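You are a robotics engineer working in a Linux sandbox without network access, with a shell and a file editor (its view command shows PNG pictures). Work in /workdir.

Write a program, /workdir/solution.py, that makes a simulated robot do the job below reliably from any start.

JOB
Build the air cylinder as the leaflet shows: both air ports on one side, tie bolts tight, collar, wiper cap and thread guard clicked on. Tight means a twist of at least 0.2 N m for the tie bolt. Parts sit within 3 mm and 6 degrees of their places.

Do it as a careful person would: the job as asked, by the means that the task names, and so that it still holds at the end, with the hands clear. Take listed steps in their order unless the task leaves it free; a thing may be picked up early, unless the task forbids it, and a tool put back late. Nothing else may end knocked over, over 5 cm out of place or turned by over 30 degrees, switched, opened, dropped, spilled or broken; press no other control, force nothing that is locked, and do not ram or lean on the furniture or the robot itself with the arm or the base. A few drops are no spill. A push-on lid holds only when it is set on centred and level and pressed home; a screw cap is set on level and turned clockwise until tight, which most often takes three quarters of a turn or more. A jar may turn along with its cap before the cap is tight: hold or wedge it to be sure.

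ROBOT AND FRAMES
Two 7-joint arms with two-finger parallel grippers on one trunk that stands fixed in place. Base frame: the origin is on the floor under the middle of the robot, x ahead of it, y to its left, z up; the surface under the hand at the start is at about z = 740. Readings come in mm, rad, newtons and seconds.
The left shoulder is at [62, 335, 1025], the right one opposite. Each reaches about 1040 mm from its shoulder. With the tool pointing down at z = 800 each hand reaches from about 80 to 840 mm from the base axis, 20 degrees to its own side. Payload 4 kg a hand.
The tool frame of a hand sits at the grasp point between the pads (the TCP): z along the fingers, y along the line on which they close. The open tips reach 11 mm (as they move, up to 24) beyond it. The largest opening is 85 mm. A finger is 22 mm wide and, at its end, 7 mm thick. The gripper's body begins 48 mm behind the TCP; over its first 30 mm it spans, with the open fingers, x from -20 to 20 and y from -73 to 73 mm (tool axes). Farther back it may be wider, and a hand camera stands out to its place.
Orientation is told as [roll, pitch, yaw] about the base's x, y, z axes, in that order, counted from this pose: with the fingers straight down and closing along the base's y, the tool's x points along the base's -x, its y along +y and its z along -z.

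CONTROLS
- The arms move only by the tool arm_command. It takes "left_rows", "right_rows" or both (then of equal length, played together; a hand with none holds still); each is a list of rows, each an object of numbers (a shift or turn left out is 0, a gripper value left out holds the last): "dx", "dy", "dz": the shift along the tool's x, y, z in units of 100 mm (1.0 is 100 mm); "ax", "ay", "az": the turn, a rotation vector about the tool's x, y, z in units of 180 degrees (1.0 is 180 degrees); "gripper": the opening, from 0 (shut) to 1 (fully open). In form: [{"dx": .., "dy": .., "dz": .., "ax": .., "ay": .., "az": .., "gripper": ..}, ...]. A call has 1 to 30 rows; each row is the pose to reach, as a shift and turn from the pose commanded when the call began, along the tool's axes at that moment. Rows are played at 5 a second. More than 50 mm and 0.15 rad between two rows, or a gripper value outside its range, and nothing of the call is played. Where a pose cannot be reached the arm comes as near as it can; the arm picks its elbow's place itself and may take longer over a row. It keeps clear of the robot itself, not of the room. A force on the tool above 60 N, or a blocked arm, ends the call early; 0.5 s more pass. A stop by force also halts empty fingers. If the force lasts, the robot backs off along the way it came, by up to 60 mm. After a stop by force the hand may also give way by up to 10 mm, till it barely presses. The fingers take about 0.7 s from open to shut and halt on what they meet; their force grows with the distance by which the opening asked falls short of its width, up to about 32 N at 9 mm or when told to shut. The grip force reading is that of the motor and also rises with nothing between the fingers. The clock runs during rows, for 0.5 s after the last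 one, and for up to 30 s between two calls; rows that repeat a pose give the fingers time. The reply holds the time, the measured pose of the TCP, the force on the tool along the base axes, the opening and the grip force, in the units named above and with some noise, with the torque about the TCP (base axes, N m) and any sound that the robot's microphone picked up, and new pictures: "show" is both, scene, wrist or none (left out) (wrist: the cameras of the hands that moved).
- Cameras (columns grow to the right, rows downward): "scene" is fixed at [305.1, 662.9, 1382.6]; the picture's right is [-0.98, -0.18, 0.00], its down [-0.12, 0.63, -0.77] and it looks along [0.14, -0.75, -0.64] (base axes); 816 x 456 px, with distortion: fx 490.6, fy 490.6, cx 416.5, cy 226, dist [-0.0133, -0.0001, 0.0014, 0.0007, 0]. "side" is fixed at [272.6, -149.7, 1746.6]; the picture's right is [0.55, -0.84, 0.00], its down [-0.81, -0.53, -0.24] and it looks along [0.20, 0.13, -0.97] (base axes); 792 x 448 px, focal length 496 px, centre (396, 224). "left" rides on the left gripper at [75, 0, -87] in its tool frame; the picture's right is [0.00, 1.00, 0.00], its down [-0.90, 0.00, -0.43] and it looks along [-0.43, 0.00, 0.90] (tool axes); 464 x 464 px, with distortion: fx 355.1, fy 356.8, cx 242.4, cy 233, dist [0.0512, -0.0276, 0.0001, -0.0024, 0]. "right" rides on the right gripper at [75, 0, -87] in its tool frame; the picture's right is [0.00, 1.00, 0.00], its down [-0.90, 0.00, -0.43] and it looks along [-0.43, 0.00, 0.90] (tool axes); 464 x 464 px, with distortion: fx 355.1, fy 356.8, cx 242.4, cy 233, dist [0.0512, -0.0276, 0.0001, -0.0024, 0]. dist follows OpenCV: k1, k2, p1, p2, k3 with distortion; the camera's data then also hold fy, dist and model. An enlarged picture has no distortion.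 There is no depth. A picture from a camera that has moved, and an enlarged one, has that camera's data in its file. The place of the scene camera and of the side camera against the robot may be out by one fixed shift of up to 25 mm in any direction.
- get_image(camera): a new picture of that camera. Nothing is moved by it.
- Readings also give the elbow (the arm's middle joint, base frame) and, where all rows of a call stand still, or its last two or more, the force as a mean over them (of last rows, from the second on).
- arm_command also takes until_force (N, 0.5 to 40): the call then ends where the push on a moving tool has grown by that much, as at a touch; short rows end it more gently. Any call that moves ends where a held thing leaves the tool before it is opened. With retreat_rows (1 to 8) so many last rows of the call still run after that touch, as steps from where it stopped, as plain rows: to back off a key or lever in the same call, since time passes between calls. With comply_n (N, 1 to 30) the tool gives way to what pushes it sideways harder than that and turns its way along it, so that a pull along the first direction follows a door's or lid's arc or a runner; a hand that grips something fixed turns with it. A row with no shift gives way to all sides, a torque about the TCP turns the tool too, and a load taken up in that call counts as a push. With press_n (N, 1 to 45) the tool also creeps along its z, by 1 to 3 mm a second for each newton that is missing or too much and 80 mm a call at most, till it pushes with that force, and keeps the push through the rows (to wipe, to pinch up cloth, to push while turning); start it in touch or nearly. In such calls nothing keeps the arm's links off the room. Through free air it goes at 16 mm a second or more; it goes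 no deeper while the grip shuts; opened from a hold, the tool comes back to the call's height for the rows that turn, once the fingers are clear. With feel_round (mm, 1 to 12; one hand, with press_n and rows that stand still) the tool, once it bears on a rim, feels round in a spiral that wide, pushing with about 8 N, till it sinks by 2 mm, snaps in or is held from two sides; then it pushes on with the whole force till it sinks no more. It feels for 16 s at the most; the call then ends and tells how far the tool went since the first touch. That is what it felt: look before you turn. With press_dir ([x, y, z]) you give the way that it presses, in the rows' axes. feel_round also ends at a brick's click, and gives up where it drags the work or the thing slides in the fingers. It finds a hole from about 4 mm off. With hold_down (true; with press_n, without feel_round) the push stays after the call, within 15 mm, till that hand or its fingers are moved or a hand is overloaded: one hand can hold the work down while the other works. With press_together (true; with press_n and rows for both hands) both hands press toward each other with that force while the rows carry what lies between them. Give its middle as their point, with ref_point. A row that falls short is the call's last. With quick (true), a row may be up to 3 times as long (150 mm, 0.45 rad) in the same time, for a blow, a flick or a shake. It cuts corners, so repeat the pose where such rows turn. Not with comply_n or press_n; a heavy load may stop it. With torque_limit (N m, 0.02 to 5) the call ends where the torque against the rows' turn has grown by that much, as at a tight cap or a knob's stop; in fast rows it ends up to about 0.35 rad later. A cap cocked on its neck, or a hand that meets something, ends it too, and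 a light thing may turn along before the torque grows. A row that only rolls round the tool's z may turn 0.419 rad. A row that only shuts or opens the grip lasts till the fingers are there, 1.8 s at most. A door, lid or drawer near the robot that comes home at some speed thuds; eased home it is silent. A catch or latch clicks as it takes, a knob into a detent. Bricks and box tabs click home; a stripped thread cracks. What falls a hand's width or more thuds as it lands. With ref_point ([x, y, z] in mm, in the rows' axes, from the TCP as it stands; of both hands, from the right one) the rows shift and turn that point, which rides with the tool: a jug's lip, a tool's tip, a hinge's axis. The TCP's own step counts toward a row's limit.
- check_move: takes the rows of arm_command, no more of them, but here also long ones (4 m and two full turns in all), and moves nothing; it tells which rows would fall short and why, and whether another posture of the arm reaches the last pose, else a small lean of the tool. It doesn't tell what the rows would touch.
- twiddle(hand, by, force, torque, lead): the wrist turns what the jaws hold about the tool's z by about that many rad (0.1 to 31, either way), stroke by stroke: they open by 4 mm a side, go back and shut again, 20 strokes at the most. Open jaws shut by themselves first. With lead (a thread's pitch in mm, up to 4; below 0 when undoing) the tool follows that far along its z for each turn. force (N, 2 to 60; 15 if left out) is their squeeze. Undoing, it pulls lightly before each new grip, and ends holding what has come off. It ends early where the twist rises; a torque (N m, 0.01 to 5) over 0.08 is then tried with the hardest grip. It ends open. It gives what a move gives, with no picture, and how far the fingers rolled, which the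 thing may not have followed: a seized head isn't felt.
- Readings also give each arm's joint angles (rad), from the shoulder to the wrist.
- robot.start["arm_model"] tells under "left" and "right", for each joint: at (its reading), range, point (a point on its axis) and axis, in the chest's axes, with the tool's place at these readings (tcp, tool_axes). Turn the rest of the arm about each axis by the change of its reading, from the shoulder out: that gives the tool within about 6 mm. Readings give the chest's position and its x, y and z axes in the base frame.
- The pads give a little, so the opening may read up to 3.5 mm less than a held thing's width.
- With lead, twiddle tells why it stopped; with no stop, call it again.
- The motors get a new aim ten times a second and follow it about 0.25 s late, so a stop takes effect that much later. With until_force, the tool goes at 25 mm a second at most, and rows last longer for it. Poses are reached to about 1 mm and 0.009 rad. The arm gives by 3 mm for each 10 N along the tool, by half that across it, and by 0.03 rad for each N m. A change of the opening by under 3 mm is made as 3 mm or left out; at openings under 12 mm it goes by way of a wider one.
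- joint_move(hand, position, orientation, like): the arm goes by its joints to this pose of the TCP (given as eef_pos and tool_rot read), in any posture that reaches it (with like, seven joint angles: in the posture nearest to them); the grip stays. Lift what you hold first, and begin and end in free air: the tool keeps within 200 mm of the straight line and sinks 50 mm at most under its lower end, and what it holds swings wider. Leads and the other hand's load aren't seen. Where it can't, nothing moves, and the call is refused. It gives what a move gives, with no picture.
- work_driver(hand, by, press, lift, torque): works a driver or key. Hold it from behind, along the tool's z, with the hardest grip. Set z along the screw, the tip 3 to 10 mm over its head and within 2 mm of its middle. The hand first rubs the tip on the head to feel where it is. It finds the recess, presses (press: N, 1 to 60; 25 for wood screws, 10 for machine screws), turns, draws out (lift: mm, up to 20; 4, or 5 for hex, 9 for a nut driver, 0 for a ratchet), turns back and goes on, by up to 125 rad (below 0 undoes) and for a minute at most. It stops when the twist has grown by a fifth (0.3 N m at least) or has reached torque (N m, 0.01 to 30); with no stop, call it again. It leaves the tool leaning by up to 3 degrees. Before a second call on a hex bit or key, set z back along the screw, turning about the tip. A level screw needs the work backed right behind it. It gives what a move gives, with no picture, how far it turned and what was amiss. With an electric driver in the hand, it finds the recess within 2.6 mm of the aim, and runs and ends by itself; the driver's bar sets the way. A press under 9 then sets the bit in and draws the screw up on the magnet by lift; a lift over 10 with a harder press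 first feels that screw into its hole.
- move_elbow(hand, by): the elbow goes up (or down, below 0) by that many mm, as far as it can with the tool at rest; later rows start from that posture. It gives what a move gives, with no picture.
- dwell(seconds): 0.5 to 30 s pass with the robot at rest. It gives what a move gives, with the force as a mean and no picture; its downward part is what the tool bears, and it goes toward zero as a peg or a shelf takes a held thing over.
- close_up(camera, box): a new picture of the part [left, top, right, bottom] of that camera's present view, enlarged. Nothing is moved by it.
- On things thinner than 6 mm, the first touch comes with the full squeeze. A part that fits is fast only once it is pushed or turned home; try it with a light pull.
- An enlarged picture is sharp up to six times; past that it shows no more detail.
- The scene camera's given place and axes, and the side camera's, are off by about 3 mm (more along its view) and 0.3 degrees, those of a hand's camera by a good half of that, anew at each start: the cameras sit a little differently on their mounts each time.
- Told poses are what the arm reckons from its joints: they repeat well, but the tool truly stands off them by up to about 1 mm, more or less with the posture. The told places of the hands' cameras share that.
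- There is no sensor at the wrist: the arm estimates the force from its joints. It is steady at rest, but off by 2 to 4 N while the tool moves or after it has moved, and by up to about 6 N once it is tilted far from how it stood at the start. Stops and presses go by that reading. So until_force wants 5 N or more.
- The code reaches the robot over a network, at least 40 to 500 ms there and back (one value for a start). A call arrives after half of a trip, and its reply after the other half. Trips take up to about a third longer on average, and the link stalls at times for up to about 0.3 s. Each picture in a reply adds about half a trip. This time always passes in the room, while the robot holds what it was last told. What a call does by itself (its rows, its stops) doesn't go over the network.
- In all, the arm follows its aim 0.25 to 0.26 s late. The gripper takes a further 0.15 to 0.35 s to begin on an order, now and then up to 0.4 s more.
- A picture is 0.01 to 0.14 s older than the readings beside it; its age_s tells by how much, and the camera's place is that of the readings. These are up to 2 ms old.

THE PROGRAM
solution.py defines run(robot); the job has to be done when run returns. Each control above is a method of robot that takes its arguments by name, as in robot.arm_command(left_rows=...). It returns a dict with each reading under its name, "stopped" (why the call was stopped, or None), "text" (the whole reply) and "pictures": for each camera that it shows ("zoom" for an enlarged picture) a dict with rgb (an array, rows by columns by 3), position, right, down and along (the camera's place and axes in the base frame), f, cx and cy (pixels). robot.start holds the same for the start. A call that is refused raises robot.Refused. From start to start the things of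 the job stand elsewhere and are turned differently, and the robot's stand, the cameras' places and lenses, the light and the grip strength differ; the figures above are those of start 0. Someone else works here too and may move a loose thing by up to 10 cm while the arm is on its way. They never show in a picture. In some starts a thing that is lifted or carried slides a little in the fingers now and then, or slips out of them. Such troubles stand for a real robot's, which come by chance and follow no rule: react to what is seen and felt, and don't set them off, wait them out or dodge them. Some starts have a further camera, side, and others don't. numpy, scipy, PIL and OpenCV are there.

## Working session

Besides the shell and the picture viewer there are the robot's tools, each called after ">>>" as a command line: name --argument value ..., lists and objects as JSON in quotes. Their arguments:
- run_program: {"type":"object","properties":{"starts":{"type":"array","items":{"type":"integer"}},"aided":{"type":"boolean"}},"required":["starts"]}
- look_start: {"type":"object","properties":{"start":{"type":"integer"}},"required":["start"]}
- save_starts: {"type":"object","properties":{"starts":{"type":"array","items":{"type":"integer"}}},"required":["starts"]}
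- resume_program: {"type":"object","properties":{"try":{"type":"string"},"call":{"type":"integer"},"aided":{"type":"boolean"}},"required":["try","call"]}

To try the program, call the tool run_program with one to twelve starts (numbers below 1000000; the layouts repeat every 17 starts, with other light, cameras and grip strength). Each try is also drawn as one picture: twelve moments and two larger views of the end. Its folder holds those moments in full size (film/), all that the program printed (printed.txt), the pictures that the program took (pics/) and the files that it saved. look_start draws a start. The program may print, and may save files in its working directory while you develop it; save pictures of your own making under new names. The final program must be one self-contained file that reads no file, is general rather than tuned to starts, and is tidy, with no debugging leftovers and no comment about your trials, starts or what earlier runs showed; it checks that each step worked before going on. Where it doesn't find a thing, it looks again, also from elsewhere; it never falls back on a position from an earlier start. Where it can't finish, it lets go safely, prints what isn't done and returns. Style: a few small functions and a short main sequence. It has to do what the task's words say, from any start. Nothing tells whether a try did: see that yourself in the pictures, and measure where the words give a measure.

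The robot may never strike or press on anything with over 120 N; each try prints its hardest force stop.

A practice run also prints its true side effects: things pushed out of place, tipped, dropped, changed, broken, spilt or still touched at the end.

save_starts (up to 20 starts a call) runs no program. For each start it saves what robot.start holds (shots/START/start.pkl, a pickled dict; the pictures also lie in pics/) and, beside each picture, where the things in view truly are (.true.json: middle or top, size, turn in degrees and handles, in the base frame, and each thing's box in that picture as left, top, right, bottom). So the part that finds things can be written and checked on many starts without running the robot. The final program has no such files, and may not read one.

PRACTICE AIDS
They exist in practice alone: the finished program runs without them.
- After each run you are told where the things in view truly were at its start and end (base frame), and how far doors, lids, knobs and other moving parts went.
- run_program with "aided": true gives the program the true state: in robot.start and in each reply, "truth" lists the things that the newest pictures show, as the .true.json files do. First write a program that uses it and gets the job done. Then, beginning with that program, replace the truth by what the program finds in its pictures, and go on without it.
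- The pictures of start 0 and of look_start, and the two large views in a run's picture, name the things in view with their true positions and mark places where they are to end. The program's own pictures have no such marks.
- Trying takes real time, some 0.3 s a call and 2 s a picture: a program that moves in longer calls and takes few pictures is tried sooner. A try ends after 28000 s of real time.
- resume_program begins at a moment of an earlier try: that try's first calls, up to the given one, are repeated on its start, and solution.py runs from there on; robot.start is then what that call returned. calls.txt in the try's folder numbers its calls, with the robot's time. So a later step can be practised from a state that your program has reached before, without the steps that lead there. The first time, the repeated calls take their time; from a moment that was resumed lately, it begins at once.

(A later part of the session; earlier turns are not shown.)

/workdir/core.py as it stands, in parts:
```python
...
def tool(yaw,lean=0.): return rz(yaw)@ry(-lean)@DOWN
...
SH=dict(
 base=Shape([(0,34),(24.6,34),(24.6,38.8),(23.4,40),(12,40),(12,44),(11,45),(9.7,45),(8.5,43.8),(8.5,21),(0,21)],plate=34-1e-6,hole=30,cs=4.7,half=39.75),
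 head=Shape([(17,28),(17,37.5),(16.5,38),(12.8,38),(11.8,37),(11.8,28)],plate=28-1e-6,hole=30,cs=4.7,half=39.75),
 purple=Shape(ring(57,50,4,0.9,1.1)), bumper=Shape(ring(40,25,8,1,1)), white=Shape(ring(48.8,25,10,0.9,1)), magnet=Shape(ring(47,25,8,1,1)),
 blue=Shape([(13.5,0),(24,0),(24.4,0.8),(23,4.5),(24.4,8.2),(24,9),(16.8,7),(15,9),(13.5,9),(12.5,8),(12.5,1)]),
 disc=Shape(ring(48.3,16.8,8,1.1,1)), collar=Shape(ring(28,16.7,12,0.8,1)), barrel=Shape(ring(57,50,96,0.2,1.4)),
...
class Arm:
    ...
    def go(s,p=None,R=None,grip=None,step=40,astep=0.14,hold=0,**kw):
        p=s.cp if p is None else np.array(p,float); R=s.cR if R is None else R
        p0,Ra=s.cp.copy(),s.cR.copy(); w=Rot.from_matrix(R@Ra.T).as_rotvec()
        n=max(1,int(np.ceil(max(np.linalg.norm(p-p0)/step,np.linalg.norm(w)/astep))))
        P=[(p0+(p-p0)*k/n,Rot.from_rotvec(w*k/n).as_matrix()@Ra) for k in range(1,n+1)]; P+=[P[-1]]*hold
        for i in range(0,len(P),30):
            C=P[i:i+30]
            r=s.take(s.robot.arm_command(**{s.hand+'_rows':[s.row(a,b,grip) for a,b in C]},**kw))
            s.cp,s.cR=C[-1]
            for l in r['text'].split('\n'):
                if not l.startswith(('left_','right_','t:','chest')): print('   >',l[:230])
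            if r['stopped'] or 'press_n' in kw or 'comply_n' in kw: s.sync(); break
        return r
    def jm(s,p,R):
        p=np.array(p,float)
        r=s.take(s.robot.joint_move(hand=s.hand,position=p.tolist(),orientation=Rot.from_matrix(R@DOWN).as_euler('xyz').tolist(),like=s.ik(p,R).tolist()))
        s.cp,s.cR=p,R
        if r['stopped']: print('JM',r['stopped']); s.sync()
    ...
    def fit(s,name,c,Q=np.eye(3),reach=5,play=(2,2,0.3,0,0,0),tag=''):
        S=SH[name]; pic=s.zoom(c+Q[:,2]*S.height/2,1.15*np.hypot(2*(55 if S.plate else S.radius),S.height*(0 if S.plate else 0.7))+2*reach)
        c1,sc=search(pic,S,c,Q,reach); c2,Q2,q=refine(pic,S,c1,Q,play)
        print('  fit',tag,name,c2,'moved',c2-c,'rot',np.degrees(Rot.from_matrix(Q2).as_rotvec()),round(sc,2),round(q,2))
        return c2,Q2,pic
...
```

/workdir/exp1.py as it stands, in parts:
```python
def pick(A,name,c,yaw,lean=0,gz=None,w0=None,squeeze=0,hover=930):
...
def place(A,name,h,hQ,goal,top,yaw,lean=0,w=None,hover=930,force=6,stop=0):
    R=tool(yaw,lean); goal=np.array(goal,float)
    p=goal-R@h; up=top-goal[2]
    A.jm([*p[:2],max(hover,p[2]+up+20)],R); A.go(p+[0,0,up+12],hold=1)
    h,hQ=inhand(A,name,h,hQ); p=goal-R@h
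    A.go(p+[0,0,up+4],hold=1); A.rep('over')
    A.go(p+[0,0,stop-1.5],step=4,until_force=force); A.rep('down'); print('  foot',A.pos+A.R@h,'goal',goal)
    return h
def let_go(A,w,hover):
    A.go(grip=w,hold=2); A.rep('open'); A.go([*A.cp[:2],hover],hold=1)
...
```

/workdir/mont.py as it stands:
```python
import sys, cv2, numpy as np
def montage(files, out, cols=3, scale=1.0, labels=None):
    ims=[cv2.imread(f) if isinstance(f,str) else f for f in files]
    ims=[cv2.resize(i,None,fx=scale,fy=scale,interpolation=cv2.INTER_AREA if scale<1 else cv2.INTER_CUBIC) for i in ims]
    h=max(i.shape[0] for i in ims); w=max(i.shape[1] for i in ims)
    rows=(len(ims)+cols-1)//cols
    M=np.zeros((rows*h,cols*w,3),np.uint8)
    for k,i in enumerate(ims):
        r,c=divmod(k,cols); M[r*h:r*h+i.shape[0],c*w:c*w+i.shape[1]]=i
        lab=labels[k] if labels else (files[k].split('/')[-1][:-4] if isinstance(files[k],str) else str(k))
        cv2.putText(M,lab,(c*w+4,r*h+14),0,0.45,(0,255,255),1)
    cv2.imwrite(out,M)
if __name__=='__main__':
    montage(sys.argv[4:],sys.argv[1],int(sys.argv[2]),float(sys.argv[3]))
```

View /workdir/m1.png

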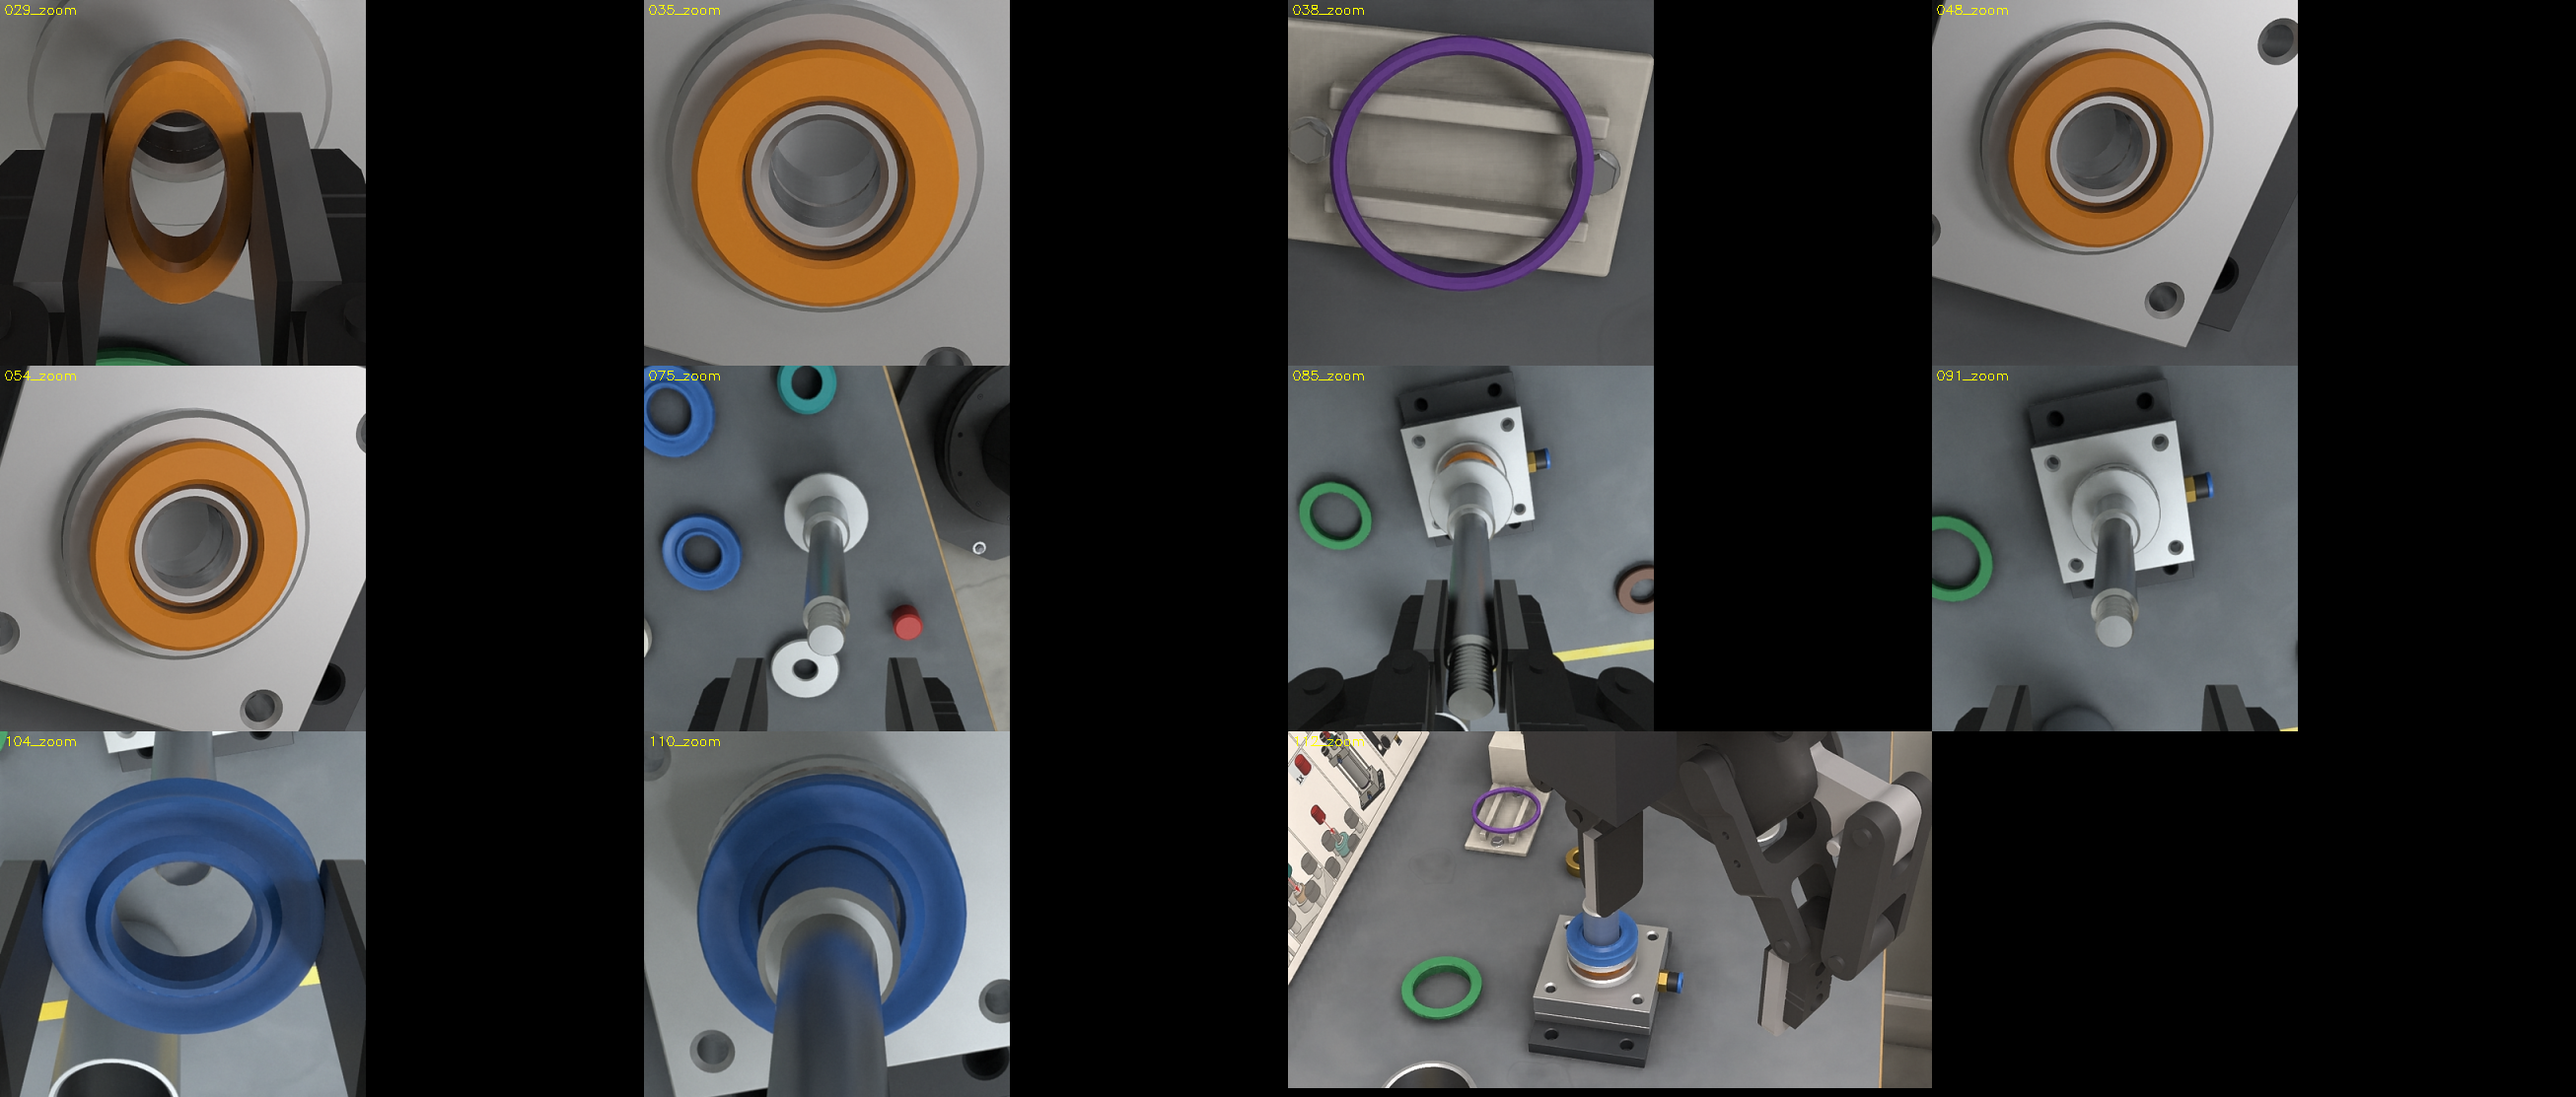

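```bash
cd /workdir; grep -iE "thud|click|sound|heard" runs/008_start0/printed.txt | head; sed -i "s/if not l.startswith(('left_','right_','t:','chest'))/if not l.startswith(('left_','right_','t:','chest','left joints','right joints','stops so'))/" core.py
cat > exp_common.py <<'E'
E
sed -n '1,/^def run/p' exp1.py | head -n -1 > exp_common.py
cat > exp2.py <<'E'
def scene(robot): robot.close_up(camera='scene',box=[335,170,475,345])
def run(robot):
    L,Rr=Arm(robot,'left'),Arm(robot,'right')
    L.cal=np.array([0.902,1.327,1.745,-0.116,0.094,0]); Rr.cal=np.array([0.582,1.003,-4.846,-0.092,0.06,0]); B=np.array([447.65,128.95,740.])
    PARK={L:([350,400,1100],tool(1.0)),Rr:([300,-300,1100],tool(1.5))}
    h,hQ=pick(L,'purple',[565,-40,753],4.71-0.35,gz=-2,squeeze=53); h=place(L,'purple',h,hQ,B+[0,0,34],790,4.3); let_go(L,70,930); L.fit('purple',B+[0,0,34],play=(2,2,2,.03,.03,0))
    h,hQ=pick(L,'bumper',[342,76,740],2.3,squeeze=37); h=place(L,'bumper',h,hQ,B+[0,0,40],785,2.3); let_go(L,52,930); L.fit('bumper',B+[0,0,40],play=(2,2,2,.03,.03,0))
    L.jm(*PARK[L])
    h,hQ=pick(Rr,'rod',[309,-172,740],1.2,gz=176-45,w0=16,hover=1010); h=place(Rr,'rod',h,hQ,B+[0,0,24],788,1.4,hover=1010); let_go(Rr,40,1010)
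    z=53
    for A,name,xy,yaw in ((Rr,'blue',(372,-254),1.2),(Rr,'white',(477,-140),1.9),(L,'magnet',(317,264),1.4),(Rr,'blue',(393,-172),1.2),(Rr,'disc',(365,-69),1.6),(L,'collar',(491,0),0.9)):
        O=L if A is Rr else Rr
        if np.linalg.norm(O.pos-PARK[O][0])>5: O.jm(*PARK[O])
        h,hQ=pick(A,name,[*xy,740],yaw,hover=1010); h=place(A,name,h,hQ,B+[0,0,z],940,1.4,hover=1010,stop=885-740-z); let_go(A,2*SH[name].radius+14,1010)
        A.fit(name,B+[0,0,z],play=(2,2,2,.03,.03,0)); z+=SH[name].height
    L.jm(*PARK[L]); scene(robot)
E
cat core.py exp_common.py exp2.py > solution.py
```

```text
(no output)
```

>>> run_program --starts '[0]'

```text
start 0: the program ran to its end; ended at 254 s after 149 calls; force stops 0; side effects: none; picture: runs/009_start0/film.png
truly, at the start (base frame, mm): cylinder base middle [439.0, 129.0, 762.0], turned -89.0 degrees; barrel seal middle [565.0, -40.0, 755.0], turned -90.0 degrees; bumper ring middle [342.0, 76.0, 744.0], turned -72.0 degrees; piston rod middle [309.0, -172.0, 828.0], turned -171.0 degrees; piston seal middle [372.0, -254.0, 744.0], turned -135.0 degrees; guide ring middle [477.0, -140.0, 745.0], turned -15.0 degrees; magnet ring middle [317.0, 264.0, 744.0], turned 68.0 degrees; piston seal middle [393.0, -172.0, 744.0], turned 82.0 degrees; piston disc middle [365.0, -69.0, 744.0], turned -164.0 degrees; cylinder barrel middle [508.0, 306.0, 788.0], turned 102.0 degrees; stepped seal middle [560.0, 150.0, 745.0], turned 162.0 degrees; cylinder head middle [414.0, -362.0, 759.0], turned 96.0 degrees; guide bush middle [652.0, -257.0, 753.0], turned 63.0 degrees; tie bolt middle [566.0, -111.0, 826.0], turned -90.0 degrees; tie bolt middle [566.0, -167.0, 826.0], turned -90.0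 degrees; tie bolt middle [566.0, -223.0, 826.0], turned -90.0 degrees
truly, at the end (base frame, mm): cylinder base middle [439.0, 129.0, 762.0], turned -89.0 degrees; barrel seal middle [565.0, -40.0, 755.0], turned -90.0 degrees; bumper ring middle [447.0, 129.0, 784.0], turned -71.0 degrees; piston rod middle [448.0, 128.0, 852.0], turned -160.0 degrees; piston seal middle [448.0, 128.0, 798.0], turned -124.0 degrees; guide ring middle [447.0, 129.0, 808.0], turned -49.0 degrees; magnet ring middle [448.0, 128.0, 817.0], turned 68.0 degrees; piston seal middle [448.0, 128.0, 825.0], turned 82.0 degrees; piston disc middle [448.0, 128.0, 834.0], turned -172.0 degrees; cylinder barrel middle [508.0, 306.0, 788.0], turned 102.0 degrees; stepped seal middle [560.0, 150.0, 745.0], turned 162.0 degrees; cylinder head middle [414.0, -362.0, 759.0], turned 96.0 degrees; guide bush middle [652.0, -257.0, 753.0], turned 63.0 degrees; tie bolt middle [566.0, -111.0, 826.0], turned -90.0 degrees; tie bolt middle [566.0, -167.0, 826.0], turned -90.0 degrees; tie bolt middle [566.0, -223.0, 826.0], turned -90.0 degrees
9 -0.14 11.52] 0.25 0.54
over r t 190.5 [447.6 128.2 967. ] err [-0.01 -0.27 -0.2 ] ae [-0.04 -0.23 -0.  ] F [-1.9  1.7  1.8] w 48.5
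down r t 194.3 [447.8 128.4 906.4] err [ 0.19 -0.07 -0.3 ] ae [-0.04 -0.23 -0.  ] F [-0.5  0.   1.3] w 48.5
  foot [447.93 128.86 883.2 ] goal [447.65 128.95 820.  ]
open r t 195.9 [447.8 128.3 906.4] err [ 0.19 -0.17 -0.3 ] ae [-0.04 -0.23 -0.  ] F [-0.5 -0.1  1.5] w 63.3
  fit  blue [448.07 128.13 821.83] moved [ 0.42 -0.82  1.83] rot [-0.85  0.1   0.  ] 0.22 0.38
  fit pick disc [364.71 -69.21 739.22] moved [-0.29 -0.21 -0.78] rot [-0. -0. -0.] 0.37 0.69
at r t 205.1 [364.6 -69.2 762.6] err [-0.11  0.01  0.44] ae [-0.12  0.11 -0.17] F [-0.5  1.1  1.4] w 63.3
gripped r t 207.2 [364.5 -69.2 762.8] err [-0.21  0.01  0.64] ae [-0.11 -0.   -0.17] F [-1.   0.7  4. ] w 46.7
  gf 31.3
lifted r t 210.5 [ 364.2  -69.8 1009.8] err [-0.51 -0.59 -0.2 ] ae [-0.11 -0.   -0.17] F [ 0.7  1.4 -1.2] w 46.7
  fit hand disc [447.62 128.89 952.09] moved [0.15 0.54 0.48] rot [  0.07  -0.22 -11.29] 0.28 0.58
over r t 215.7 [446.6 128.5 967.3] err [-0.69  0.09  0.19] ae [0.19 0.08 0.11] F [-0.2  1.   0.4] w 46.7
down r t 219.5 [447.7 128.  906.4] err [ 0.41 -0.41 -0.21] ae [0.13 0.09 0.  ] F [-1.3  1.3  1.2] w 46.7
  foot [448.02 128.59 883.29] goal [447.65 128.95 829.  ]
open r t 221.1 [447.6 128.  906.5] err [ 0.31 -0.41 -0.11] ae [0.13 0.09 0.11] F [-1.4  1.3  1.6] w 62.9
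  fit  disc [447.83 128.22 830.25] moved [ 0.18 -0.73  1.25] rot [-0.41  0.09 -0.  ] 0.26 0.6
  fit pick collar [491.41   0.6  739.62] moved [ 0.41  0.6  -0.38] rot [ 0.  0. -0.] 0.29 0.7
at l t 233.8 [491.2   0.6 765.2] err [-0.21 -0.    0.24] ae [ 0.16  0.02 -0.06] F [0.4 1.  0.3] w 44.5
gripped l t 235.2 [491.2   0.6 765.2] err [-0.21 -0.    0.24] ae [ 0.16  0.02 -0.06] F [0.4 0.7 0.3] w 27.2
  gf 31.8
lifted l t 238.5 [ 491.2    0.5 1010.3] err [-0.21 -0.1   0.3 ] ae [ 0.16  0.02 -0.06] F [ 0.6  0.2 -1.6] w 27.2
  fit hand collar [447.51 129.69 951.16] moved [-0.16  0.96 -1.16] rot [ 1.08 -0.72 28.59] 0.23 0.37
over l t 242.6 [447.6 128.6 970.8] err [0.01 0.65 0.06] ae [ 0.09 -0.13 -0.11] F [0.6 0.1 0.5] w 27.2
down l t 246.4 [447.7 128.  909.6] err [ 0.11  0.05 -0.64] ae [ 0.09 -0.13 -0.11] F [ 0.9 -0.1  0.1] w 27.2
  foot [447.82 129.04 882.86] goal [447.65 128.95 837.  ]
open l t 248.0 [447.7 128.2 910.5] err [0.11 0.25 0.26] ae [ 0.09 -0.13 -0.11] F [ 0.4 -0.3 -0.2] w 42.4
  fit  collar [448.13 128.29 839.02] moved [ 0.48 -0.66  2.02] rot [ 0.78 -0.28  0.  ] 0.21 0.59
```

```bash
cd /workdir; grep -vE "^(at|lifted|over|open)|fit pick" runs/009_start0/printed.txt | cut -c1-150 | head -52; python3 - <<'E'
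from vt import *
fs=sorted(glob.glob('runs/009_start0/pics/*_zoom.png'))
k=[1,2,4,-3,-2,-1]
montage([cv2.resize(cv2.imread(fs[i]),None,fx=464/cv2.imread(fs[i]).shape[0],fy=464/cv2.imread(fs[i]).shape[0]) for i in k if i<len(fs)],'m1.png',6,0.75)
E
```

```text
gripped l t 18.8 [565.  -39.7 771.7] err [-0.11  0.28 -0.18] ae [-0.11  0.04  0.18] F [ 0.1 -0.1  0.1] w 53.6
  gf 0.7
  fit hand purple [450.16 131.66 801.69] moved [ 2.51  2.83 -0.4 ] rot [-0.46  1.87 -3.61] 0.04 0.06
   > stopped in row 6 (left hand): the force on the tool changed by as much as was asked; the commanded pose now lies on the row's line, as far along 
down l t 29.2 [444.7 126.6 794.8] err [0. 0. 0.] ae [0. 0. 0.] F [ 1.6 -0.2  0.6] w 53.2
  foot [447.36 129.16 776.29] goal [447.65 128.95 774.  ]
  fit  purple [447.26 127.92 772.46] moved [-0.39 -1.03 -1.54] rot [0.97 0.39 0.  ] 0.12 0.25
gripped l t 44.4 [342.1  75.5 764.5] err [-0.13 -0.24  0.41] ae [ 0.2  -0.05  0.11] F [ 1.1 -0.5 -0.3] w 38.0
  gf 1.8
  fit hand bumper [449.15 128.54 795.57] moved [ 1.91 -1.   -1.16] rot [-1.92  0.6  -0.  ] 0.18 0.17
down l t 52.7 [446.  129.9 805.2] err [0.37 0.09 0.97] ae [ 0.28 -0.14  0.23] F [1.2 2.9 2.6] w 38.0
  foot [448.09 129.17 779.47] goal [447.65 128.95 780.  ]
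  fit  bumper [447.82 128.9  780.46] moved [ 0.17 -0.05  0.46] rot [-0.33 -0.59 -0.  ] 0.34 0.82
gripped r t 73.2 [ 309.4 -171.8  895.7] err [-0.21 -0.23 -0.2 ] ae [-0.26 -0.02  0.06] F [-0.5 -0.2  1.5] w 15.6
  gf 31.8
  fit hand rod [448.41 128.49 801.09] moved [ 0.4  -0.08  1.26] rot [ 0.6  -0.28 11.46] 0.31 0.63
   > stopped in row 8 (right hand): the force on the tool changed by as much as was asked; the commanded pose now lies on the row's line, as far along
down r t 84.6 [447.6 128.6 919.5] err [0. 0. 0.] ae [0. 0. 0.] F [-1.7 -0.4 -0.6] w 15.6
  foot [448.21 129.09 765.09] goal [447.65 128.95 764.  ]
gripped r t 97.7 [ 371.8 -253.6  763. ] err [-0.05 -0.16  0.25] ae [ 0.04  0.11 -0.06] F [0.  0.6 0.9] w 48.8
  gf 31.9
  fit hand blue [447.63 129.1  951.79] moved [ 0.08 -0.08 -0.11] rot [-0.07  0.11 11.69] 0.24 0.57
down r t 110.6 [447.8 128.9 906. ] err [ 0.29  0.03 -0.71] ae [0.05 0.28 0.17] F [-0.5  0.3  1.3] w 48.8
  foot [447.83 129.   882.79] goal [447.65 128.95 793.  ]
  fit  blue [447.62 127.76 795.08] moved [-0.03 -1.19  2.08] rot [-0.73 -0.21  0.  ] 0.19 0.35
gripped r t 124.0 [ 477.4 -140.5  762.8] err [ 0.05 -0.1  -0.1 ] ae [-0.07 -0.15  0.06] F [0.5 1.1 1.6] w 48.1
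  gf 32.0
  fit hand white [447.93 128.64 951.62] moved [ 0.17  0.42 -0.43] rot [  0.03  -0.07 -28.53] 0.26 0.55
down r t 136.9 [447.8 128.5 906.1] err [ 0.29  0.14 -0.58] ae [-0.11  0.02  0.17] F [ 0.7  1.3 -0.4] w 48.1
  foot [447.93 129.04 882.92] goal [447.65 128.95 802.  ]
  fit  white [447.64 128.64 803.54] moved [-0.01 -0.31  1.54] rot [-0.38 -0.14 -0.  ] 0.2 0.48
gripped l t 153.8 [317.3 263.8 763.3] err [-0.33 -0.05 -0.05] ae [ 0.06 -0.01 -0.17] F [ 0.8 -0.6  0.2] w 46.0
  gf 31.2
  fit hand magnet [447.33 129.02 952.46] moved [-0.21  0.27  0.06] rot [-0.13 -0.02  0.  ] 0.26 0.53
down l t 165.3 [447.2 128.6 906.2] err [-0.33 -0.06 -0.35] ae [ 0.08  0.1  -0.17] F [-0.2 -0.9 -0.1] w 46.0
  foot [447.28 128.92 883.15] goal [447.65 128.95 812.  ]
  fit  magnet [448.4  128.04 813.66] moved [ 0.75 -0.91  1.66] rot [-0.13 -0.35  0.  ] 0.21 0.47
gripped r t 181.8 [ 393.  -171.8  763. ] err [-0.29  0.02  0.32] ae [-0.04 -0.11 -0.06] F [-0.3  1.2  0.7] w 48.5
  gf 31.8
  fit hand blue [447.42 129.22 951.2 ] moved [-0.2   0.43 -0.02] rot [-0.19 -0.14 11.52] 0.25 0.54
down r t 194.3 [447.8 128.4 906.4] err [ 0.19 -0.07 -0.3 ] ae [-0.04 -0.23 -0.  ] F [-0.5  0.   1.3] w 48.5
  foot [447.93 128.86 883.2 ] goal [447.65 128.95 820.  ]
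  fit  blue [448.07 128.13 821.83] moved [ 0.42 -0.82  1.83] rot [-0.85  0.1   0.  ] 0.22 0.38
gripped r t 207.2 [364.5 -69.2 762.8] err [-0.21  0.01  0.64] ae [-0.11 -0.   -0.17] F [-1.   0.7  4. ] w 46.7
  gf 31.3
  fit hand disc [447.62 128.89 952.09] moved [0.15 0.54 0.48] rot [  0.07  -0.22 -11.29] 0.28 0.58
down r t 219.5 [447.7 128.  906.4] err [ 0.41 -0.41 -0.21] ae [0.13 0.09 0.  ] F [-1.3  1.3  1.2] w 46.7
  foot [448.02 128.59 883.29] goal [447.65 128.95 829.  ]
  fit  disc [447.83 128.22 830.25] moved [ 0.18 -0.73  1.25] rot [-0.41  0.09 -0.  ] 0.26 0.6
gripped l t 235.2 [491.2   0.6 765.2] err [-0.21 -0.    0.24] ae [ 0.16  0.02 -0.06] F [0.4 0.7 0.3] w 27.2
  gf 31.8
  fit hand collar [447.51 129.69 951.16] moved [-0.16  0.96 -1.16] rot [ 1.08 -0.72 28.59] 0.23 0.37
```

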